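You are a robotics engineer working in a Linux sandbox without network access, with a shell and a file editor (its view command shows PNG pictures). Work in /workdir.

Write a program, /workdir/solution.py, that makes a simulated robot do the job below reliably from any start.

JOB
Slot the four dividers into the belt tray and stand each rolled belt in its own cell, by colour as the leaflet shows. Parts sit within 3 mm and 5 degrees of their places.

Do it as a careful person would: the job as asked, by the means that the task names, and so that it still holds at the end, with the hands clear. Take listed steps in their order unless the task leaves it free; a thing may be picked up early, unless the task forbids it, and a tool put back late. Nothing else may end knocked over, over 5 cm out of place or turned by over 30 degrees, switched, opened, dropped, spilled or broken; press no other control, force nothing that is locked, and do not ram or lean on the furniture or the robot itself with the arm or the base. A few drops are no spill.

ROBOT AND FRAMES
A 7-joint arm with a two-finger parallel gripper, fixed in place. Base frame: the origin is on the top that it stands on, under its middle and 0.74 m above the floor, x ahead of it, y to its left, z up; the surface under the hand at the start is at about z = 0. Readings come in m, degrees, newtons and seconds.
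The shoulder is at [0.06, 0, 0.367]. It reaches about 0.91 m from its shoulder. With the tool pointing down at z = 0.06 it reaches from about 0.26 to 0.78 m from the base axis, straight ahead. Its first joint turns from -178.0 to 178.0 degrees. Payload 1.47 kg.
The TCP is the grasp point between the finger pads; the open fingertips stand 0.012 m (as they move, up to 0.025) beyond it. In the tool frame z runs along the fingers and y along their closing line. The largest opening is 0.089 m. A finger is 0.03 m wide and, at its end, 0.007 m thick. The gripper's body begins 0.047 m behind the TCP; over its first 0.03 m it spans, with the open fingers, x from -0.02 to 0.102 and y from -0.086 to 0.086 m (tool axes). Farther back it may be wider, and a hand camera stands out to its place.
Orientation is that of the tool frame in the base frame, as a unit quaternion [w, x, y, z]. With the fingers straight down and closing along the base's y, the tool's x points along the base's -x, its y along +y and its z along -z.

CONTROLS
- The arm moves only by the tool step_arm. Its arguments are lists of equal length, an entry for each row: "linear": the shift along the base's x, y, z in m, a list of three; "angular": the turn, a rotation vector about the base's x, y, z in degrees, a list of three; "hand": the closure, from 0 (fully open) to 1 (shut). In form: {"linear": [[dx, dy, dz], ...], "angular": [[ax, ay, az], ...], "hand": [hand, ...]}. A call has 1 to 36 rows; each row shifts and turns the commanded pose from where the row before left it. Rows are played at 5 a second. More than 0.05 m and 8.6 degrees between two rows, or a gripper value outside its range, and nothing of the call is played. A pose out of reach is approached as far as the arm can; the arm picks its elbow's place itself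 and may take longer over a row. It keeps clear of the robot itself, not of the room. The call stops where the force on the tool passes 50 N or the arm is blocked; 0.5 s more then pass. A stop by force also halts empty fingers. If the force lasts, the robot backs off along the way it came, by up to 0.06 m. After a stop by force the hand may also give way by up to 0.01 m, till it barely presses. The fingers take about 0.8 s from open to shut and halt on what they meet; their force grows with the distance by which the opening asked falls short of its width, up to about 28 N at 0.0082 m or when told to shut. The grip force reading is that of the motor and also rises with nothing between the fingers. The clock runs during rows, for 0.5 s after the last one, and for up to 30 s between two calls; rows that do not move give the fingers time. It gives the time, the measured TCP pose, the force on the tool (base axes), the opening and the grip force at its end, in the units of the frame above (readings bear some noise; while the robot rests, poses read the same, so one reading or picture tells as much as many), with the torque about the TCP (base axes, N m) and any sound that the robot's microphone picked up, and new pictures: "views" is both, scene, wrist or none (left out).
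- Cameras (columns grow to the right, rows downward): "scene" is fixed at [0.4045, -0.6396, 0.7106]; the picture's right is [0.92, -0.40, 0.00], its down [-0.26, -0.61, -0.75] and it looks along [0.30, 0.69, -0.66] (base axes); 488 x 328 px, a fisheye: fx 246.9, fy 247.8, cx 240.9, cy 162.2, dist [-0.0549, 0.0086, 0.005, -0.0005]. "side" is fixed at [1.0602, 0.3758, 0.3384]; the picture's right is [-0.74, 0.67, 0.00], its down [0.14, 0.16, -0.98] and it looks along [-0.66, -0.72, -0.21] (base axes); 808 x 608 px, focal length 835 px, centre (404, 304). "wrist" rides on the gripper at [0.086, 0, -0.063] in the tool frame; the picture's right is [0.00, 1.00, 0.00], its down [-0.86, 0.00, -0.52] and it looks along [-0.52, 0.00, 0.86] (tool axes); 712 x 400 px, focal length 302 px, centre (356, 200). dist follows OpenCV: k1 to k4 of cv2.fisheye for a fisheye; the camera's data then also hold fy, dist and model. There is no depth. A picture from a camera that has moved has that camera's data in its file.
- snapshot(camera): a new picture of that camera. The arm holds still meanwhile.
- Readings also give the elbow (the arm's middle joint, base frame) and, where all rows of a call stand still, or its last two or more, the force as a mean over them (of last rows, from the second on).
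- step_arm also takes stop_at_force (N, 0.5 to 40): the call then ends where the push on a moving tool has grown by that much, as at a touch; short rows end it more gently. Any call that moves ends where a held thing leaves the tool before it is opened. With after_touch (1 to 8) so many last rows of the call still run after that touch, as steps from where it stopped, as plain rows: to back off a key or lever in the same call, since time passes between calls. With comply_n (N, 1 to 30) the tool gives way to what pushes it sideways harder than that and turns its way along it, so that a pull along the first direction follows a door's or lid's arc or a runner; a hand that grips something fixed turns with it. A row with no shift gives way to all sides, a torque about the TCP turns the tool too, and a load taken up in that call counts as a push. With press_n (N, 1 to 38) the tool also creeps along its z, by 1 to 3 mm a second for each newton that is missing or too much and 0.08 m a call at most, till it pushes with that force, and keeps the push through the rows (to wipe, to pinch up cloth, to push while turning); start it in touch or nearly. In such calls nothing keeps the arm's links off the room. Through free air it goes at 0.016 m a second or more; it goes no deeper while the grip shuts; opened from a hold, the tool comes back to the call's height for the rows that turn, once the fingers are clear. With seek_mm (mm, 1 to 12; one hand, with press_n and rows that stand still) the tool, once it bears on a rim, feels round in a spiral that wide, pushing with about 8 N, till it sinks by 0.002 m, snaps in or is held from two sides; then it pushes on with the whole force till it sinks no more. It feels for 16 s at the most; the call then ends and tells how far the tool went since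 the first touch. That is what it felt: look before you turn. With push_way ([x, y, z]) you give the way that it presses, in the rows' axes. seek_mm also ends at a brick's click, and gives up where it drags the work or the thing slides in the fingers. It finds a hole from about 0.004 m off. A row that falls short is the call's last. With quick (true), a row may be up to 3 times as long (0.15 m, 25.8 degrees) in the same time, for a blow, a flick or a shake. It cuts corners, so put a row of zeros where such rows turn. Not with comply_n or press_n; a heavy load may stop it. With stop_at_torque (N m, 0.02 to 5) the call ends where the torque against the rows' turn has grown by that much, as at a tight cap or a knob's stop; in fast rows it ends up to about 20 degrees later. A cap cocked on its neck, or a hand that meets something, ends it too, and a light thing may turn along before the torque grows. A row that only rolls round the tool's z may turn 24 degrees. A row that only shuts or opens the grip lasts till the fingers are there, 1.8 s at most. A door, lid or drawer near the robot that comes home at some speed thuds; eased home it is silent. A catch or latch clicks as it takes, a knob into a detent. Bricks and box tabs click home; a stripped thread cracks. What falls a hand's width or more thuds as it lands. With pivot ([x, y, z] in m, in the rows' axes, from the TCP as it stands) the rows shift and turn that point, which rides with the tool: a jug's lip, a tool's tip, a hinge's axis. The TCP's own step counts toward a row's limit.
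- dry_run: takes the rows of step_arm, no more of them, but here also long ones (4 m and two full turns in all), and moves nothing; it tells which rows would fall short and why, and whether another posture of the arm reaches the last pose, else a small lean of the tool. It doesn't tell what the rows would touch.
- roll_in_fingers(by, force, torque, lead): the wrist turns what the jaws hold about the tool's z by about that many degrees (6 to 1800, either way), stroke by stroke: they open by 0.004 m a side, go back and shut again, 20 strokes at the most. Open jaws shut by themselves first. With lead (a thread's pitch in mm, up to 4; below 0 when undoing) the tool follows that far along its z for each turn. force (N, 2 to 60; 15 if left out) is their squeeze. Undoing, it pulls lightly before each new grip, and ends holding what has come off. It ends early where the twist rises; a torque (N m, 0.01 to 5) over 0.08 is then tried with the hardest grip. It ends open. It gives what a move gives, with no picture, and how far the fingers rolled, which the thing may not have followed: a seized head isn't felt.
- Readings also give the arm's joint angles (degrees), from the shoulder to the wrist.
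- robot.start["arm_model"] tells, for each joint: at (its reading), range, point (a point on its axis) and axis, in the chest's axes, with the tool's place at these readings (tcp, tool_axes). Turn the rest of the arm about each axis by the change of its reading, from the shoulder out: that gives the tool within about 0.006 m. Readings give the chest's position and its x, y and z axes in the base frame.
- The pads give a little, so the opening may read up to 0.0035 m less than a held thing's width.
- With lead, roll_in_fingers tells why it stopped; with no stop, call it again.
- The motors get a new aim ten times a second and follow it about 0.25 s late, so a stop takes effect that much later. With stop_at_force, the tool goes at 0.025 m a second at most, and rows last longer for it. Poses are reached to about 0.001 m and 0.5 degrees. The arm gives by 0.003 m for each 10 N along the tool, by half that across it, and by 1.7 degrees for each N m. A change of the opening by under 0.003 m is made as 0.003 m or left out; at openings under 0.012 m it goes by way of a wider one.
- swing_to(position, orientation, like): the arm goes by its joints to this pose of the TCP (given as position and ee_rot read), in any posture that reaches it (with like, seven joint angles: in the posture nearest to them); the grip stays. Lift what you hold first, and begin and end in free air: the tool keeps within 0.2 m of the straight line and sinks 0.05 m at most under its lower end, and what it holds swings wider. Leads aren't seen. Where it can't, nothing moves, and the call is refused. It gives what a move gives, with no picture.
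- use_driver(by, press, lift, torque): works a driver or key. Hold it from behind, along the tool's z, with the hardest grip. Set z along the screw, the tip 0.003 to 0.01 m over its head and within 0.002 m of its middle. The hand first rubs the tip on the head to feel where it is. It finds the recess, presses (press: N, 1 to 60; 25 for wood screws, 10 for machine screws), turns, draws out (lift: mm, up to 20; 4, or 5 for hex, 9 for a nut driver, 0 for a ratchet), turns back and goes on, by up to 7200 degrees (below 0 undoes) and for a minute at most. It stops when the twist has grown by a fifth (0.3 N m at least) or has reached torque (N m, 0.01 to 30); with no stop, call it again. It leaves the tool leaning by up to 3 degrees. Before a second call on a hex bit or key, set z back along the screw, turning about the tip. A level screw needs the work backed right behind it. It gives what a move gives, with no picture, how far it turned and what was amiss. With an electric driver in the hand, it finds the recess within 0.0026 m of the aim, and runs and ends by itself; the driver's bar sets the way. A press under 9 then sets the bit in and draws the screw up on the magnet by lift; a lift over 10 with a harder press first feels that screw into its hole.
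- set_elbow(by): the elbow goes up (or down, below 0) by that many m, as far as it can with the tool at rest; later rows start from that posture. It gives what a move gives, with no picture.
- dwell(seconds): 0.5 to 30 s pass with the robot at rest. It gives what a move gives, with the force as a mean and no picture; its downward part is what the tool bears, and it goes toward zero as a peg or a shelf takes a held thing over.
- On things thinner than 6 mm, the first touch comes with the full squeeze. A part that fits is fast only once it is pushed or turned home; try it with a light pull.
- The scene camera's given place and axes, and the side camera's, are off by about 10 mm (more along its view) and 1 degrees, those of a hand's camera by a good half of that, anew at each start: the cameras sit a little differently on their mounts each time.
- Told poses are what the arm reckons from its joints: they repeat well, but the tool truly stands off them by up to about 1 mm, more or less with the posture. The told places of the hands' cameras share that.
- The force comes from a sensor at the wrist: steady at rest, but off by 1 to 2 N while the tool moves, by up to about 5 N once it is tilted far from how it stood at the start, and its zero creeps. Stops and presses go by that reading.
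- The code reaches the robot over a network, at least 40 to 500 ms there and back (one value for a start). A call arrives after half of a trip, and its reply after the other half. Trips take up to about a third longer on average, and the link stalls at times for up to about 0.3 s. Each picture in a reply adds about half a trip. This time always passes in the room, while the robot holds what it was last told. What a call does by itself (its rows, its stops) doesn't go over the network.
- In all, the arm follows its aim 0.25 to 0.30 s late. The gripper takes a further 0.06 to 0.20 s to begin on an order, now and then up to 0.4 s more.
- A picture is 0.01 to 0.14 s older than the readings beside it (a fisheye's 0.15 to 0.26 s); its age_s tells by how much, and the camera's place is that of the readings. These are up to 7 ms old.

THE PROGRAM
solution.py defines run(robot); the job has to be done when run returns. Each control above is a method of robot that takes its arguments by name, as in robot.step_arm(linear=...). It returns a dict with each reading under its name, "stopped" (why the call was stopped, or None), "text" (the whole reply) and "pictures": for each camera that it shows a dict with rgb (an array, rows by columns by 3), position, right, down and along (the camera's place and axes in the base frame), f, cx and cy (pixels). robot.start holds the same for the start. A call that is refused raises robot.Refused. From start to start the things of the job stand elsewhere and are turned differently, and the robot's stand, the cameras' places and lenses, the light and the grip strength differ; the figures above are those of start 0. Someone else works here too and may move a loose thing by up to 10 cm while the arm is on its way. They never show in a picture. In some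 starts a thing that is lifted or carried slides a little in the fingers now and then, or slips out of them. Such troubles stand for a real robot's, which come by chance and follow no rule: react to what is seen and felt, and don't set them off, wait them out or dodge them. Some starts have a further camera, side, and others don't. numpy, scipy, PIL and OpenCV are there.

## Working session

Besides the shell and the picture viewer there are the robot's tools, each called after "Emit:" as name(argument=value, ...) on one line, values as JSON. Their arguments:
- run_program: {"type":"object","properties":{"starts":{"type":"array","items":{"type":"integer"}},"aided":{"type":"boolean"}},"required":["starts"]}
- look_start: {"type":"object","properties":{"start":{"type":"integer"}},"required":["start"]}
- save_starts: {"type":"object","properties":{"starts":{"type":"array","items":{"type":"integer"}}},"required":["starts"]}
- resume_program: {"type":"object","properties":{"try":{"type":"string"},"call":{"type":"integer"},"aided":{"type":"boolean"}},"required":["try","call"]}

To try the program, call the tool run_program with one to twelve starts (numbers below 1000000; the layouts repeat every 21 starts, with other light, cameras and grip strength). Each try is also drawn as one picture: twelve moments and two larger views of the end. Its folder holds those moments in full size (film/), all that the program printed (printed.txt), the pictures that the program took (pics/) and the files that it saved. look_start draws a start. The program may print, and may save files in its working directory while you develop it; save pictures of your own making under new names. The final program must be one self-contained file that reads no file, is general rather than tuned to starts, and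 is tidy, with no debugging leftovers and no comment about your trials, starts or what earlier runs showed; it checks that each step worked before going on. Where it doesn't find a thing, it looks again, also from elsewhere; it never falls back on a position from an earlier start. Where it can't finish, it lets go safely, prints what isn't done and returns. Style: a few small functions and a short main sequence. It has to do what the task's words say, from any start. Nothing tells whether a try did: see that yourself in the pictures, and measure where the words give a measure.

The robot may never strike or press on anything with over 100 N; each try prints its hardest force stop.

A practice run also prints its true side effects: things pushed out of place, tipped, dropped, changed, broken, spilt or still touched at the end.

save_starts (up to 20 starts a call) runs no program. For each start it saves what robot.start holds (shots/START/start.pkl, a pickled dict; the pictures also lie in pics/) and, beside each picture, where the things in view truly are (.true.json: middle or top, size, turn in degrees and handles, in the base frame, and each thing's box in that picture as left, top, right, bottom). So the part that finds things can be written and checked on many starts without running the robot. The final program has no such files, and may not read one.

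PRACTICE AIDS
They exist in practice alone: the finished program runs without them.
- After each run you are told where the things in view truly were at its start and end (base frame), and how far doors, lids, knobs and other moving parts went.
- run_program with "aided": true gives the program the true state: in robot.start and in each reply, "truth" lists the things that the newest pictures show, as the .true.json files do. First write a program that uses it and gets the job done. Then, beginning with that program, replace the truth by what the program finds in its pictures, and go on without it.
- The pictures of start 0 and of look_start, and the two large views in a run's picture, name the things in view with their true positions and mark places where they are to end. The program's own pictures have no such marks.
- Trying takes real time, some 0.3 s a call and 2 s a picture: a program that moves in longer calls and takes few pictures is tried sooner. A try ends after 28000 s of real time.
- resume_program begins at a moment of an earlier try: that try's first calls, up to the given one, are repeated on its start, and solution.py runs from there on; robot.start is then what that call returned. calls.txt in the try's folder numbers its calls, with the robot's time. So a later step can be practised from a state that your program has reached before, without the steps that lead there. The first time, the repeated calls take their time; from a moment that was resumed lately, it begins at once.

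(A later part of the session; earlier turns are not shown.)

```bash
cd /workdir; ls; cat extra.txt; cat build.sh; wc -l p*.py; cat p1_geom.py p2_vision.py
```

```text
__pycache__
build.sh
cal0.py
core.py
core_012.py
core_013.py
dev.py
devrun.py
ed.py
exp_drop.py
extra.txt
geo.py
hooks.py
mkset.py
mounts.pkl
o0.txt
off.py
p1_geom.py
p2_vision.py
p3_arm.py
p4_parts.py
p5_bench.py
p6_job.py
pics
rec.py
rect0.py
rect1.py
rect2.py
rect3.py
rollset.pkl
runs
shots
slides.py
solution.py
start0
summary.txt
t1.py
t10.py
t11.py
t12.py
t13.py
t14.py
t15.py
t16.py
t17.py
t18.py
t19.py
t2.py
t20.py
t21.py
t22.py
t23.py
t24.py
t25.py
t3.py
t4.py
t5.py
t6.py
t7.py
t8.py
t9.py
truth_util.py
v
x0.npy
exp_drop.py
#!/bin/bash
cd /workdir; cat p1_geom.py <(echo; echo) p2_vision.py p3_arm.py p4_parts.py p5_bench.py p6_job.py > core.py
python3 -c "import core" && wc -l core.py
  151 p1_geom.py
  392 p2_vision.py
  130 p3_arm.py
   77 p4_parts.py
  235 p5_bench.py
  218 p6_job.py
 1203 total
"""Slot the dividers into the belt tray and stand the belt rolls in it as the leaflet shows.

Poses are 4x4 matrices in the base frame; lengths are in metres and angles in degrees.
The tray's and the board's frames lie on the table, x along them and y toward the leaflet.
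A divider's or roll's frame lies in the middle of its top face.
"""
from collections import namedtuple
from contextlib import suppress
from copy import copy
from itertools import islice, product

import cv2
import numpy as np
from scipy.optimize import least_squares, linear_sum_assignment
from scipy.spatial.transform import Rotation

MM = 0.001
X, Y, Z = np.eye(3)

# The kit.
BOARD_HALF, BOARD_TOP = np.array([0.340, 0.145]), 0.011
TRAY_HALF, TRAY_WALL, TRAY_FLOOR, TRAY_TOP = np.array([0.144, 0.075]), 0.009, 0.017, 0.045
PITCH, GROOVE, NOTCH_MOUTH = 0.069, 0.0068, 0.0046
LONG, SHORT, THICK, TALL, FOOT_TOP = 0.277, 0.139, 0.006, 0.028, 0.020
ROLL_RADIUS, ROLL_TALL, HOLE_AT = 0.0235, 0.035, np.array([-0.0006, 0.0009, 0])
BUCKLE_RADIUS, BUCKLE_AT = 0.0277, -26
CELLS = PITCH * np.array([(x, 0.5) for x in (-1.5, -0.5, 0.5, 1.5)] + [(x, -0.5) for x in (1.5, 0.5, -0.5, -1.5)])
LEAFLET_LEAN, LEAFLET_TOP, PRINT_SCALE = 30, 0.265, 0.479
HUES = {"purple": (0.26, -0.53), "brown": (0.34, 0.14), "red": (0.65, 0.0), "yellow": (0.19, 0.51),
        "white": (-0.01, 0.0), "green": (-0.41, 0.27), "blue": (-0.17, -0.44), None: (0.06, 0.15)}

# The robot.
SHOULDER = np.array([0.06, 0.0, 0.367])
UPPER_ARM, FOREARM, FOREARM_CRANK = 0.2977, 0.3513, 12.75
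WRIST_BEHIND, WRIST_ASIDE, WIDEST = 0.247, 0.076, 0.0888


# ---------------------------------------------------------------- geometry

def frame(shift=(0, 0, 0), turn=(0, 0, 0)):
    pose = np.eye(4)
    pose[:3, :3] = Rotation.from_rotvec(turn, degrees=True).as_matrix()
    pose[:3, 3] = shift
    return pose


def flat(x=0, y=0, z=0, yaw=0):
    return frame((x, y, z), (0, 0, yaw))


def inv(pose):
    return np.linalg.inv(pose)


def apply(pose, points):
    return np.asarray(points) @ pose[:3, :3].T + pose[:3, 3]


def turn_of(pose):
    return Rotation.from_matrix(pose[:3, :3]).as_rotvec(degrees=True)


def yaw_of(pose):
    return np.degrees(np.arctan2(pose[1, 0] - pose[0, 1], pose[0, 0] + pose[1, 1]))


def tilt_of(pose):
    return np.degrees(np.arccos(np.clip(pose[2, 2], -1, 1)))


def heading(yaw):
    return np.array([np.cos(np.radians(yaw)), np.sin(np.radians(yaw)), 0])


def unit(vector):
    return vector / np.linalg.norm(vector)


def wrap(angle):
    return (angle + 180) % 360 - 180


def gap(a, b):
    """Distance and angle between two poses."""
    return np.linalg.norm(a[:3, 3] - b[:3, 3]), np.linalg.norm(turn_of(inv(a) @ b))


def raised(pose, by):
    return flat(z=by) @ pose


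def on_table(pose):
    return flat(*pose[:2, 3], 0, yaw_of(pose))


def facing_like(pose, yaw):
    """The pose, or the pose turned by half a turn, whichever is nearer to that yaw."""
    return pose @ flat(yaw=180 * (abs(wrap(yaw_of(pose) - yaw)) > 90))


def filled(low, high, step=np.inf):
    """A grid of points through the box with these corners; without a step, its eight corners."""
    return np.array(list(product(*(np.linspace(a, b, 2 + int(abs(b - a) / step)) for a, b in zip(low, high)))))


# A top face, a rectangle grown by a radius, with all that lies under it.
Block = namedtuple("Block", "pose half radius")
FLIP = frame(turn=(180, 0, 0))
CAMERA = frame((0.086, 0, -0.064), (0, -31.1, 0)) @ flat(yaw=90)
ROBOT_STAND = [Block(flat(0, 0.038, 0.10), (0.135, 0.173), 0.003), Block(flat(z=0.35), (0.06, 0), 0.088)]


def hand_pose(point, yaw, tilt=0):
    """Fingers down with the camera's side toward yaw; tilt raises the camera's side."""
    return flat(*point, yaw) @ frame(turn=(0, -tilt, 0)) @ FLIP


def camera_on(point, yaw, distance, tilt=0):
    """The hand pose that has the point in the middle of the wrist picture."""
    return hand_pose(point, yaw, tilt) @ frame(-apply(CAMERA, distance * Z))


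def fingertip(width):
    """How far the fingertips stand beyond the TCP at this opening."""
    return np.interp(width, (0.018, 0.035, 0.047, 0.058, 0.071, WIDEST),
                     (0.025, 0.0244, 0.0231, 0.0213, 0.0183, 0.012))


def finger_boxes(width):
    """The pads, the fingers behind them and their knuckles, as pairs of corners in the tool frame."""
    tip, inner = fingertip(width), width / 2
    return [((-half, side * inner, tip - back), (half, side * (inner + thick), tip - front))
            for side in (-1, 1)
            for half, thick, front, back in ((0.015, 0.007, 0, 0.018), (0.015, 0.013, 0.018, 0.036),
                                             (0.017, 0.027, 0.036, 0.060))]


def hand_points(width):
    """Points all through the fingers and the gripper's body, in the tool frame."""
    span = max(0.058, width / 2 + 0.044)
    body = [((-0.03, -span, -0.08), (0.11, span, -0.042)), ((-0.05, -0.06, -0.25), (0.11, 0.06, -0.08))]
    return np.vstack([filled(*box, 0.0075) for box in finger_boxes(width)] + [filled(*box, 0.025) for box in body])


def distance(blocks, points):
    """The least room between the points and the blocks."""
    def to(block):
        local = apply(inv(block.pose), points)
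        beside = np.linalg.norm(np.maximum(abs(local[:, :2]) - block.half, 0), axis=1) - block.radius
        return np.maximum(beside, local[:, 2]).min()
    return min(map(to, blocks), default=np.inf)
# ---------------------------------------------------------------- pictures

class View:
    """A wrist picture; mount is the camera's true pose in its told one."""

    def __init__(self, reply, mount):
        picture = reply["pictures"]["wrist"]
        self.rgb = np.asarray(picture["rgb"], np.float32)
        self.focal, self.centre = picture["f"], np.array([picture["cx"], picture["cy"]]) - 0.5
        axes = Rotation.from_matrix(np.column_stack([picture[name] for name in ("right", "down", "along")]))
        self.tool = frame(reply["position"], axes.as_rotvec(degrees=True)) @ inv(frame(turn=turn_of(CAMERA)))
        self.told, self.width = self.tool @ CAMERA, reply["gripper_width"]
        self.remount(mount)

    def remount(self, mount):
        self.pose, self.free = self.told @ mount, np.ones(self.rgb.shape[:2], np.uint8)
        self.free = self.without(apply(self.tool, filled(*box)) for box in finger_boxes(self.width)).free

    def from_hand(self):
        """The same view in the tool's frame."""
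        view = copy(self)
        view.pose = inv(self.tool) @ self.pose
        return view

    def without(self, bodies):
        """The same view without what lies behind these convex bodies, each given by points."""
        view = copy(self)
        view.free = self.free.copy()
        for points in bodies:
            if apply(inv(self.pose), points)[:, 2].min() > 0.005:
                hull = cv2.convexHull(self.pixels(points).round().astype(np.int32))
                cv2.fillConvexPoly(view.free, hull, 0)
                cv2.polylines(view.free, [hull], True, 0, 7)
        return view

    def pixels(self, points):
        seen = apply(inv(self.pose), points)
        return self.focal * seen[..., :2] / np.maximum(seen[..., 2:], 1e-3) + self.centre

    def colours(self, pixels):
        """Colours at a 2-D array of pixels, and which of these are in view."""
        pixels = pixels.astype(np.float32)
        return (cv2.remap(self.rgb, pixels, None, cv2.INTER_LINEAR, borderMode=cv2.BORDER_REPLICATE),
                cv2.remap(self.free, pixels, None, cv2.INTER_NEAREST) > 0)

    def plan(self, plane, half, step):
        """The picture laid onto the plane's x and y: colours, which are in view, and their places."""
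        xs, ys = (np.arange(-round(h / step), round(h / step) + 1) * step for h in half)
        places = np.stack(np.broadcast_arrays(xs[None], ys[:, None], 0.0), -1).astype(np.float32)
        return *self.colours(self.pixels(apply(plane, places))), places


def told_pose(reply):
    w, *vector = reply["ee_rot"]
    return frame(reply["position"], Rotation.from_quat([*vector, w]).as_rotvec(degrees=True))


# ---------------------------------------------------------------- fitting known shapes to edges

# Points on a shape's edges, the edges' directions, the ways off the shape across them,
# and the colour direction in which the shape stands out there (zero if unknown).
Edges = namedtuple("Edges", "at along off tint")
Fit = namedtuple("Fit", "pose quality")
BROWN, WOOD, DARK, ANY = np.array([(1, -0.6, -0.6), (1, 0.3, -0.9), (-1, -1, -1), (0, 0, 0)], float)


def line(start, end, off, tint, step):
    start, end = np.asarray(start, float), np.asarray(end, float)
    count = max(2, round(np.linalg.norm(end - start) / step))
    at = start + (np.arange(count)[:, None] + 0.5) / count * (end - start)
    return Edges(at, *(np.tile(v, (count, 1)) for v in (end - start, off, tint)))


def uprights(edges):
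    """Lines down a part's side, each given by a point on it and the way off it."""
    return [line(at - Z * (at[2] + 0.003), at - Z * (at[2] + 0.026), off, ANY, 0.0023) for at, off in edges]


def joined(parts):
    return Edges(*(np.concatenate(field) for field in zip(*parts)))


def rectangle_sides(half):
    """Outward normal, direction, distance from the middle and half length of each side."""
    return [(sign * normal, along, half[i], half[1 - i])
            for i, (normal, along) in enumerate(((X, Y), (Y, X))) for sign in (-1, 1)]


def board_edges(eye):
    return joined(line(n * (d - 0.005) - t * h + Z * BOARD_TOP, n * (d - 0.005) + t * h + Z * BOARD_TOP,
                       n, DARK, 0.01) for n, t, d, h in rectangle_sides(BOARD_HALF))


def tray_edges(eye):
    parts = []
    for n, t, d, h in rectangle_sides(TRAY_HALF):
        if eye @ n < d:
            parts.append(line(n * d - t * h + Z * TRAY_TOP, n * d + t * h + Z * TRAY_TOP, n, BROWN, 0.006))
        inside = eye @ n < d - TRAY_WALL
        face = n * (d - TRAY_WALL)
        rim = face + Z * (TRAY_FLOOR + 0.5 * MM if inside else TRAY_TOP)
        for middle in np.arange(PITCH / 2 - h + 0.006, h, PITCH):
            ends = [t * (middle + side * (PITCH - GROOVE) / 2) for side in (-1, 1)]
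            parts.append(line(rim + ends[0] + t * 0.004, rim + ends[1] - t * 0.004, -n, BROWN, 0.006))
            for side, end in zip((-1, 1), ends):
                if abs(end @ t) < h - 0.02:
                    top = face + end + Z * TRAY_TOP
                    parts.append(line(top + n * 0.5 * MM, top + n * 3.5 * MM, side * t, ANY, MM))
                    if inside and side * (eye - top) @ t < 0:
                        parts.append(line(top - Z * 0.002, top - Z * 0.024, side * t, ANY, 0.004))
    return joined(parts)


def divider_edges(length):
    notches = (-PITCH, 0, PITCH) if length == LONG else ()
    stops = [-length / 2] + [n + side * NOTCH_MOUTH for n in notches for side in (-1, 1)] + [length / 2]

    def edges(eye):
        parts, across = [], []
        for side in (-1, 1):
            face = Y * side * THICK / 2
            parts += [line(face + X * a, face + X * b, side * Y, WOOD, 0.003)
                      for a, b in zip(stops[::2], stops[1::2])]
            if side * eye[1] > 0.03:
                parts.append(line(face + (-length / 2, 0, MM - TALL), face + (length / 2, 0, MM - TALL),
                                  -Z, WOOD, 0.008))
            across.append((side * length / 2, 0, side * X, WOOD))
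            if side * eye[0] > length / 2 + 0.01:
                across.append((side * length / 2, MM - TALL, -Z, WOOD))
                parts += uprights((X * side * length / 2 + off * THICK / 2, off) for off in (-Y, Y))
        for notch, side in product(notches, (-1, 1)):
            chamfer_hidden = side * (eye[0] - notch) > eye[2] / 2
            half, z = (NOTCH_MOUTH, 0) if chamfer_hidden else (GROOVE / 2, -0.0023)
            across.append((notch + side * half, z, -side * X, -DARK))
        return joined(parts + [line((x, -0.002, z), (x, 0.002, z), off, tint, 0.5 * MM) for x, z, off, tint in across])
    return edges


def arc(angles, radii, z, outward, tint=ANY):
    ray = np.column_stack([np.cos(np.radians(angles)), np.sin(np.radians(angles)), 0 * angles])
    return Edges(ray * np.reshape(radii, (-1, 1)) + Z * z, np.cross(Z, ray), outward * ray,
                 np.tile(tint, (len(ray), 1)))


def spiral(angles):
    """Radius of the roll's outer turn, from the belt's end round to it again."""
    return 0.0219 + 0.0036 * (angles % 360) / 360


def roll_flanks(eye):
    """The two outlines of the roll's side, the near part of its foot, and the buckle's uprights."""
    facing = np.degrees(np.arctan2(eye[1], eye[0]))
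    half = np.degrees(np.arccos(min(1, ROLL_RADIUS / np.hypot(*eye[:2]))))
    if half < 45:
        return []
    angles = facing + np.linspace(-half, half, 15)
    foot = arc(angles, np.where(abs(wrap(angles - BUCKLE_AT)) < 30, BUCKLE_RADIUS, spiral(angles)), MM - ROLL_TALL, 1)
    angles = BUCKLE_AT + np.array([-29.8, -24.7, 24.7, 29.8])
    buckle = arc(angles[abs(wrap(angles - facing)) < half - 15], BUCKLE_RADIUS, 0, 1)
    return [foot] + uprights(zip(foot.at[::14], foot.off[::14])) + uprights(zip(buckle.at, buckle.along))


def roll_top_edges(eye):
    outer, inner, buckle = np.arange(6, 360, 5.0), np.arange(-135, 205, 10.0), np.arange(-53, 3, 5.0)
    ends = [(0, 0.0226, 0.0245, 1, ANY), (214, 0.0059, 0.0078, -1, -DARK),
            (-56.3, 0.0258, 0.0274, -1, ANY), (4.8, 0.0258, 0.0274, 1, ANY)]
    return joined([arc(outer, spiral(outer), 0, 1), arc(inner, 0.0063 + 0.0037 * inner / 360, 0, -1, -DARK),
                   arc(buckle, BUCKLE_RADIUS, 0.3 * MM, 1)]
                  + [line(heading(angle) * start, heading(angle) * end, heading(angle + 90 * side), tint, 0.2 * MM)
                     for angle, start, end, side, tint in ends])


def roll_edges(eye):
    return joined([roll_top_edges(eye)] + roll_flanks(eye))


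def match_edges(view, shape, pose, reach):
    """For the shape's points in view: the points, the picture's edges near them, their normals and strengths."""
    edges = shape(apply(inv(pose), view.pose[:3, 3]))
    at = view.pixels(apply(pose, edges.at))
    along, off = (view.pixels(apply(pose, edges.at + 1e-4 * way)) - at for way in (edges.along, edges.off))
    along /= np.linalg.norm(along, axis=1, keepdims=True) + 1e-12
    normal = along[:, ::-1] * (1, -1)
    normal *= np.sign((normal * off).sum(1, keepdims=True))
    steps = np.arange(-reach - 1.5, reach + 1.6, 0.5)
    strips = [view.colours(at[:, None] + steps[:, None] * normal[:, None] + k * along[:, None]) for k in (-1, 0, 1)]
    profile, shown = np.mean([colours for colours, _ in strips], 0), strips[1][1].all(1)
    drop = profile[:, :-4] + profile[:, 1:-3] - profile[:, 3:-1] - profile[:, 4:]
    strength = np.linalg.norm(drop, axis=2) / (profile.mean((1, 2))[:, None] + 40)
    strength *= np.where((drop * edges.tint[:, None]).sum(2) < 0, 0.15, 1)
    before, peak, after = strength[:, :-2], strength[:, 1:-1], strength[:, 2:]
    steps = steps[3:-3]
    merit = np.sqrt(peak) * (peak >= before) * (peak >= after) * np.exp(-0.7 * (steps / reach) ** 2)
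    best = np.arange(len(at)), merit.argmax(1)
    shift = steps[best[1]] + 0.25 * np.clip((after - before)[best] / ((2 * peak - before - after)[best] + 1e-9), -1, 1)
    weight = (merit[best] > 0) * np.minimum(peak[best] / 0.3, 1)
    return edges.at[shown], (at + shift[:, None] * normal)[shown], normal[shown], weight[shown]


def fit(views, shape, pose, spread, reaches, mount_spread=None):
    """Move the shape onto the edges seen in the views.

    spread is how far the pose may be off along (mm) and about (degrees) its own axes, and reaches are the
    search widths in pixels. With mount_spread the views' common camera mount is fitted, too.
    """
    scale = np.concatenate([spread, mount_spread or [0] * 6]) * np.tile([MM] * 3 + [1] * 3, 2)
    mount, free = inv(views[0].told) @ views[0].pose, np.flatnonzero(scale)

    def moved(amounts):
        change = np.zeros(12)
        change[free] = amounts * scale[free]
        if mount_spread:
            for view in views:
                view.pose = view.told @ mount @ frame(change[6:9], change[9:])
        return pose @ frame(change[:3], change[3:6])

    def misses(amounts):
        placed = moved(amounts)
        return np.concatenate([((view.pixels(apply(placed, at)) - found) * normal).sum(1)
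                               for view, (at, found, normal, _) in zip(views, matches)])

    amounts, prior = np.zeros(len(free)), np.eye(len(free))
    for reach in reaches:
        matches = [match_edges(view, shape, moved(amounts), reach) for view in views]
        strength = np.concatenate([match[3] for match in matches])
        if len(strength) < 20:
            return Fit(pose, 0.0)
        miss = misses(amounts)
        slopes = np.column_stack([(misses(amounts + 0.01 * way) - miss) / 0.01 for way in prior])
        step = np.zeros(len(free))
        for softness in (0.6, 0.4, 0.3, 0.25):
            weight = 0.5 * strength / (1 + ((miss + slopes @ step) / (softness * reach)) ** 2) ** 2
            step = -np.linalg.solve(slopes.T * weight @ slopes + prior, slopes.T * weight @ miss + amounts)
        amounts += step
    agreement = np.exp(-(misses(amounts) / (0.5 * reaches[-1])) ** 2)
    return Fit(moved(amounts), float(np.mean(strength * agreement)))


def best_of(fits):
    return max(fits, key=lambda found: found.quality, default=Fit(None, 0.0))


def fit_mount(views, tray):
    """Fit the tray in each view alone, then the camera's mount on which all views agree; gives the tray."""
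    corners = filled((*-TRAY_HALF, TRAY_FLOOR), (*TRAY_HALF, TRAY_TOP))
    starts = [tray @ flat(x, y) for x, y in product(np.linspace(-0.028, 0.028, 5), repeat=2)]
    seen = [inv(view.pose) @ best_of(fit([view], tray_edges, start, (8, 8, 8, 1, 1, 2), (14, 9, 5, 3, 2))
                                     for start in starts).pose for view in views]

    def poses(p):
        return frame(p[:3] * 0.006, p[3:6] * 0.6), tray @ flat(p[6] * 0.02, p[7] * 0.02, 0, p[8])

    def misses(p):
        mount, placed = poses(p)
        return np.r_[p, np.ravel([apply(view.told @ mount @ pose, corners) - apply(placed, corners)
                                  for view, pose in zip(views, seen)]) / 0.002]

    mount, placed = poses(least_squares(misses, np.zeros(9), loss="soft_l1").x)
    for view in views:
        view.remount(mount)
    return fit(views, tray_edges, placed, (3, 3, 0, 0, 0, 1), (9, 5, 3, 2, 2), (3, 3, 3, 0.6, 0.6, 0.6))


# ---------------------------------------------------------------- searching pictures

MAT, TABLE, PAPER = (70, 73, 76), (175, 168, 145), (200, 200, 195)
WALNUT, FELT, BEECH = (105, 68, 52), (180, 168, 135), (215, 185, 135)


def tones(rgb):
    """Lightness, redness and yellowness, on which exposure and colour cast act as mere offsets."""
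    mix = np.array([(0.3, 0.4, 0.3), (2.5, -2.5, 0), (0, 1.5, -1.5)], np.float32)
    return np.log(np.asarray(rgb, np.float32) + 12) @ mix.T


def peaks(score, least, count):
    rows, columns = np.nonzero((score >= cv2.dilate(score, np.ones((9, 9)))) & (score > least))
    order = np.argsort(-score[rows, columns])[:count]
    return list(zip(rows[order], columns[order]))


def search(view, planes, half, step, bands, count=1):
    """The best places, on any of the planes, for nested rectangles given as (half size, colour or None)."""
    size = np.round(np.array(bands[0][0]) / step).astype(int)
    xs, ys = np.meshgrid(*(abs(np.arange(-n, n + 1)) * step for n in size))
    pattern, used = np.zeros(xs.shape + (3,), np.float32), np.zeros(xs.shape, np.float32)
    for (half_x, half_y), colour in bands:
        inside = (xs <= half_x + step / 4) & (ys <= half_y + step / 4)
        pattern[inside], used[inside] = tones(colour or MAT), colour is not None
    pattern = (pattern - pattern[used > 0].mean(0)) * used[..., None]
    pattern /= np.sqrt((pattern ** 2).sum() * used.sum())
    found = []
    for plane in planes:
        rgb, shown, places = view.plan(plane, half, step)
        if shown.any():
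            image = tones(rgb)
            image = (image - np.float32(cv2.mean(image, shown.view(np.uint8))[:3])) * shown[..., None]
            match = sum(cv2.filter2D(image[..., i], -1, pattern[..., i]) for i in range(3))
            mean, square = (cv2.filter2D(v, -1, used / used.sum()) for v in (image, (image ** 2).sum(2)))
            score = match / np.sqrt(np.maximum(square - (mean ** 2).sum(2), 0) + 0.02)
            found += [Fit(plane @ frame(places[at]), score[at]) for at in peaks(score, 0.3, count)]
    distinct = []
    for candidate in sorted(found, key=lambda f: -f.quality):
        if all(gap(candidate.pose, other.pose)[0] > 0.015 for other in distinct):
            distinct.append(candidate)
    return distinct[:count]


def level_planes(view, z, turn):
    """Level planes, turned in steps through half a turn, about the spot that the camera looks at."""
    eye, axis = view.pose[:3, 3], view.pose[:3, 2]
    spot = eye + axis * (z - eye[2]) / axis[2]
    return [flat(*spot, yaw) for yaw in np.arange(0, 180, turn)]


def search_tray(view):
    bands = [(TRAY_HALF + 0.024, MAT), (TRAY_HALF + 0.006, None), (TRAY_HALF, WALNUT),
             (TRAY_HALF - 0.011, None), (TRAY_HALF - 0.022, FELT)]
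    return best_of(fit([view], tray_edges, on_table(found.pose), (8, 8, 6, 0, 0, 3), (8, 5, 3, 2))
                   for found in search(view, level_planes(view, TRAY_TOP, 5), (0.6, 0.6), 0.005, bands, 3))


def search_board(view):
    bands = [(BOARD_HALF + 0.02, TABLE), (BOARD_HALF - 0.005, MAT), (BOARD_HALF - 0.025, None)]
    return best_of(fit([view], board_edges, on_table(found.pose), (8, 8, 0, 0, 0, 3), (10, 6, 3, 2))
                   for found in search(view, level_planes(view, BOARD_TOP, 4), (0.6, 0.6), 0.005, bands, 2))


def search_dividers(view, length):
    half = np.array([length, THICK]) / 2
    bands = [(half + (0.010, 0.006), (90, 80, 65)), (half, BEECH)]
    planes = level_planes(view, BOARD_TOP + TALL, 0.4 / length)
    return search(view, planes, [min(0.44, 1.4 * view.pose[2, 3])] * 2, 0.002, bands, 20)


def search_holes(view, plane, half):
    """Everything on the plane that looks like a dark hole in an even ring of a roll's size."""
    step = 0.00125
    rgb, shown, places = view.plan(plane, (half, half), step)
    image = np.log(rgb + 25)
    radii = np.hypot(*np.meshgrid(*[np.arange(-16, 17, dtype=np.float32) * step] * 2))
    hole, ring = (inside / inside.sum() for inside in (radii < 0.0065, abs(radii - 0.014) < 0.0035))
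    around = cv2.filter2D(image, -1, ring)
    unevenness = (cv2.filter2D(image ** 2, -1, ring) - around ** 2).mean(2)
    score = shown * (around - cv2.filter2D(image, -1, hole)).mean(2) / np.sqrt(unevenness + 0.1 ** 2)
    return [Fit(plane @ frame(places[at]), score[at]) for at in peaks(score, 3.2, 12)]


def ring_colour(view, pose, radii=(0.011, 0.0145, 0.018)):
    angles = np.arange(0, 360, 12.0)
    colours, shown = view.colours(view.pixels(apply(pose, [arc(angles, r, 0, 1).at for r in radii])))
    return np.median(colours[shown] if shown.any() else colours.reshape(-1, 3), 0)


def hue_misfits(colour, white):
    """How unlike each of the HUES this colour is."""
    red, green, blue = colour / white
    return np.linalg.norm(np.array([red - green, green - blue]) / max(red, green, blue) - list(HUES.values()), axis=1)


def fit_roll(view, hole, shape, stances, spread):
    """The roll whose hole lies on the sight line to that pose; stances are heights of its top with leans."""
    eye, sight = view.pose[:3, 3], hole[:3, 3] - view.pose[:3, 3]
    reaches = np.array([4, 3, 2, 2]) * max(1, 0.19 / np.linalg.norm(sight))
    rough = [fit([view], shape, frame(eye + sight * (top - eye[2]) / sight[2], lean) @ flat(yaw=yaw) @ frame(-HOLE_AT),
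                 spread, reaches[:2]) for top, lean in stances for yaw in range(0, 360, 10)]
    rough.sort(key=lambda found: -found.quality)
    return best_of(fit([view], shape, found.pose, spread, reaches) for found in rough[:8])


def leaflet_plane(board, back):
    """The leaflet's face, with its foot so far behind the board."""
    return board @ frame((0, BOARD_HALF[1] + back, 0), (90 - LEAFLET_LEAN) * X)


def search_panel(view, board):
    """The leaflet's picture of the finished tray from above."""
    half = TRAY_HALF * PRINT_SCALE
    bands = [(half + 0.005, PAPER), (half + MM, None), (half, WALNUT), (half - 0.0035, None)]
    planes = [leaflet_plane(board, back) @ flat(y=0.1, yaw=yaw)
              for back in (-0.004, 0.004, 0.012) for yaw in range(-4, 5)]
    return best_of(search(view, planes, (0.32, 0.14), MM, bands))


def read_panel(view, panel):
    """The paper's white, and the colour of the belt in each cell (None in the empty one)."""
    rgb, shown, _ = view.plan(panel @ flat(y=-0.042), (0.06, 0.003), MM)
    white = np.median(rgb[shown], 0)
    printed = panel @ np.diag([PRINT_SCALE] * 3 + [1])
    misfits = np.array([hue_misfits(ring_colour(view, printed @ flat(*cell)), white) for cell in CELLS])
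    cells, colours = linear_sum_assignment(misfits)
    return white, [list(HUES)[i] for i in colours] if misfits[cells, colours].max() < 0.2 else None
```

```bash
cd /workdir; cat p3_arm.py p4_parts.py
```

```text
# ---------------------------------------------------------------- the arm

class Trouble(Exception):
    """A step didn't work out."""


def bearing(pose):
    return np.degrees(np.arctan2(pose[1, 3] - SHOULDER[1], pose[0, 3] - SHOULDER[0]))


def twist(hand):
    """How far the camera's side is turned from pointing away from the shoulder."""
    return wrap(yaw_of(hand @ FLIP) - bearing(hand))


def posture(hand):
    """About how far the arm stretches for this pose with its elbow up, how its wrist bends, and its last joint."""
    axis = hand[:3, 2]
    line_of_tool = hand[:3, 3] - WRIST_BEHIND * axis - SHOULDER
    outward = forearm = unit(line_of_tool * (1, 1, 0))
    for _ in range(4):
        aside = unit(np.cross(np.cross(axis, forearm + 0.3 * outward), axis))
        wrist = line_of_tool - WRIST_ASIDE * aside
        stretch, outward = np.linalg.norm(wrist), unit(wrist * (1, 1, 0))
        at_wrist = np.arccos(np.clip((FOREARM ** 2 + stretch ** 2 - UPPER_ARM ** 2) / (2 * FOREARM * stretch), -1, 1))
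        dip = at_wrist + np.radians(FOREARM_CRANK) - np.arcsin(wrist[2] / stretch)
        forearm = np.cos(dip) * outward - np.sin(dip) * Z
    return stretch, *np.degrees([np.arctan2(forearm @ aside, forearm @ axis),
                                 np.arctan2(-aside @ hand[:3, 1], aside @ hand[:3, 0])])


def in_reach(hand, least_bend=-10):
    """A wrist that is nearly straight may flip over while the hand turns."""
    stretch, bend, last_joint = posture(hand)
    return 0.15 < stretch < 0.643 and bend > least_bend and max(abs(last_joint), abs(twist(hand))) < 160


def route(start, end, step=0.04):
    """Hand poses along a straight line, turning the way that keeps the last joint in its range."""
    yaw = yaw_of(start @ FLIP)
    turn = twist(end) - twist(start) + wrap(bearing(end) - bearing(start))
    lean, end_lean = turn_of(start @ FLIP @ flat(yaw=-yaw)), turn_of(end @ FLIP @ flat(yaw=-yaw - turn))
    shift = end[:3, 3] - start[:3, 3]
    count = int(max(np.linalg.norm(shift) / step, (abs(turn) + np.linalg.norm(end_lean - lean)) / 8)) + 1
    return [frame(start[:3, 3] + t * shift, lean + t * (end_lean - lean)) @ flat(yaw=yaw + t * turn) @ FLIP
            for t in np.arange(1, count + 1) / count]


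class Arm:
    """The robot with its commanded pose (aim), its measured pose (tool) and its latest reply."""

    def __init__(self, robot):
        self.robot, self.closure, self.mount = robot, 0.0, frame()
        self.note(robot.start)

    def note(self, reply, aim=None):
        self.reply, self.tool, self.width = reply, told_pose(reply), reply["gripper_width"]
        self.aim = self.tool if aim is None else aim

    def rows(self, poses):
        """The rows that lead through the poses, and where they end."""
        aim, linear, angular = self.aim, [], []
        for pose in poses:
            linear.append((pose[:3, 3] - aim[:3, 3]).round(4).tolist())
            angular.append(turn_of(pose @ inv(aim)).round(2).tolist())
            aim = frame(aim[:3, 3] + linear[-1], angular[-1]) @ frame(turn=turn_of(aim))
        return dict(linear=linear, angular=angular, hand=[self.closure] * len(poses)), aim

    def can_follow(self, poses):
        rows, _ = self.rows(poses[::-(len(poses) // 36 + 1)][::-1])
        return "fall short" not in self.robot.dry_run(**rows)["text"]

    def play(self, poses, **options):
        """Go through the poses; False if the arm stopped on the way."""
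        for first in range(0, len(poses), 36):
            rows, aim = self.rows(poses[first:first + 36])
            reply = self.robot.step_arm(**rows, views="none", **options)
            if reply["stopped"] or "out of reach" in reply["text"]:
                self.note(reply)
                return False
            self.note(reply, aim)
        return True

    def move(self, goal, step=0.04, **options):
        return self.play(route(self.aim, goal, step), **options)

    def swing(self, goal):
        """Go high over the table to the goal, with the elbow up."""
        *vector, w = Rotation.from_matrix(goal[:3, :3]).as_quat()
        try:
            self.note(self.robot.swing_to(position=goal[:3, 3].tolist(), orientation=[w, *vector],
                                          like=[bearing(goal), -10, 0, 125, 0, 40, -twist(goal)]))
        except self.robot.Refused:
            self.move(goal)

    def rise_to(self, height, step=0.04):
        if self.aim[2, 3] < height - 0.005:
            self.move(raised(self.aim, height - self.aim[2, 3]), step)

    def unwind(self, way):
        """Take up a fresh posture, high over the table and looking that way."""
        self.rise_to(0.3)
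        self.swing(hand_pose(apply(flat(*SHOULDER[:2], 0.40, way), 0.45 * X), way, 25))

    def grip(self, width):
        self.closure = round(max(0.0, 1 - width / WIDEST), 4)
        self.play([self.aim])

    def look(self):
        rows, aim = self.rows([self.aim])
        self.note(self.robot.step_arm(**rows, views="wrist"), aim)
        return View(self.reply, self.mount)

    def raise_elbow(self):
        """Bring the elbow back over the line from the shoulder to the hand."""
        for _ in range(3):
            if abs(flat(yaw=bearing(self.tool))[:3, 1] @ (self.reply["elbow"] - SHOULDER)) > 0.06:
                self.note(self.robot.set_elbow(by=0.3), self.aim)

    def settle(self, goal):
        """Come down onto the goal, again if need be, until the measured pose is exact sideways."""
        aim = goal
        for _ in range(4):
            self.play(route(self.aim, raised(aim, 0.003), 0.02) + [raised(aim, 0.0015), aim])
            miss = (goal - self.tool)[:2, 3]
            if np.linalg.norm(miss) < 0.25 * MM:
                return
            aim = flat(*0.6 * miss) @ aim


# ---------------------------------------------------------------- the parts

# The hand's pose in the part's frame, and a lean of the whole hand that lasts only until the part is lifted.
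Grip = namedtuple("Grip", "cost hand lean")
STANDING, IN_ANY_POSE = (2, 2, 0, 0, 0, 8), (3, 3, 4, 6, 6, 8)


class Part:
    """A loose part: seats are its right poses in the tray's frame, and pose is where it was last seen."""
    pose, misses, doubt, release_turn = None, 0, 0.06, 0

    def body(self):
        """Points all over the part."""
        rim = [self.radius * heading(angle) for angle in range(0, 360, 30 if self.radius else 360)]
        return np.vstack([filled((*-np.array(self.half), -self.tall), (*self.half, 0), 0.02) + way for way in rim])

    def seat_like(self, pose, tray):
        """The seat that is turned most like that pose."""
        return min((tray @ seat for seat in self.seats), key=lambda seat: gap(pose, seat)[1])

    def pinch(self, offset, depth, yaw, tilt):
        """The hand with its fingertips so far along the top face, reaching down to that depth."""
        middle = (offset, 0, 0.015 * abs(np.sin(np.radians(tilt))) - depth)
        return flat(yaw=yaw) @ hand_pose(middle, 0, tilt) @ frame(-Z * fingertip(self.width))

    def near(self, view, guess):
        """Its pose if it stands within some millimetres of the guess."""
        return fit([view], self.edges, guess, self.shift, (8, 5, 3, 2, 2))

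    def in_hand(self, views, grasp):
        """Its pose in the tool's frame: about as it was, unless it has clearly sagged or swung between the pads."""
        views, pads = [view.from_hand() for view in views], frame(apply(grasp, 0.015 * Z))
        edges = self.edges(apply(grasp, views[0].pose[:3, 3]))
        steady = fit(views, lambda eye: edges, inv(grasp), self.give, (6, 4, 3, 3))
        slid = best_of(fit(views, lambda eye: edges, inv(grasp) @ pads @ frame(-sag * Z, swing * grasp[:3, 1]) @ inv(pads),
                           self.slide, (8, 5, 3, 3)) for sag, swing in product((0, 0.004, 0.008), range(-8, 9, 4)))
        return slid if slid.quality > steady.quality + self.doubt else steady


class Divider(Part):
    width, opening, tall, radius, drop, backs = THICK, 0.022, TALL, 0, 0, (0.045, 0.02)
    shift, give, slide = (4, 3, 0, 0, 0, 2), (1, 0.5, 0.3, 0.1, 0.2, 0.3), (0.7, 0.5, 3, 0.3, 3, 0.3)
    in_cell = (0.5, 0.5, 2, 0.2, 1, 0.3)

    def __init__(self, name, length, x, yaw):
        self.name, self.length, self.half = name, length, (length / 2, THICK / 2)
        self.edges, self.doubt = divider_edges(length), 0.06 if length == LONG else 0.16
        self.seats = [flat(x, 0, TRAY_TOP, yaw + turn) for turn in (0, 180)]

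    def grips(self):
        """A short divider is held off its middle, where the long one crosses it."""
        offsets = {0.0: 0, 0.035: 1, -0.035: 1} if self.length == LONG else {0.024: 0, -0.024: 1, -0.034: 2}
        return [Grip(offsets[offset] + abs(tilt - 15) / 10 + abs(lean),
                     self.pinch(offset, 0.017, yaw, tilt),
                     frame(-0.008 * Z, lean * X) @ frame(0.008 * Z))
                for offset, yaw, tilt, lean in product(offsets, (0, 180), (0, 15, 25, 35), range(-12, 13, 2))]


class Roll(Part):
    width, opening, tall, half, radius, drop, backs = 2 * ROLL_RADIUS, 0.061, ROLL_TALL, (0, 0), 0.027, 0.009, (0,)
    shift, give, slide = (2, 2, 0.5, 0.5, 0.5, 0.3), (1.5, 1.5, 0.5, 0.5, 0.5, 1), (3, 3, 3, 4, 4, 3)
    in_cell, release_turn = (2, 2, 2, 1, 1, 3), 2
    edges = staticmethod(roll_edges)

    def __init__(self, colour, cell):
        self.name, self.colour = f"{colour} belt", colour
        self.seats = [flat(*cell, TRAY_FLOOR + ROLL_TALL, -87 - BUCKLE_AT)]

    def grips(self):
        """Best is a level grip beside the buckle, not too deep: the fingers can't open inside a cell."""
        pinches = [(0.014, tilt) for tilt in range(-20, 30, 10)] + [(0.0052, 0)] + [(0.024, t) for t in range(-20, 50, 10)]
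        return [Grip(abs(np.sin(np.radians(yaw))) + abs(wrap(yaw)) / 600 + abs(tilt) / 20 + (tilt < 0) / 10
                     + 100 * abs(depth - 0.014) + 2 * (depth < 0.006),
                     self.pinch(0, depth, BUCKLE_AT + yaw, tilt), frame())
                for yaw, (depth, tilt) in product(range(0, 360, 15), pinches)]
```

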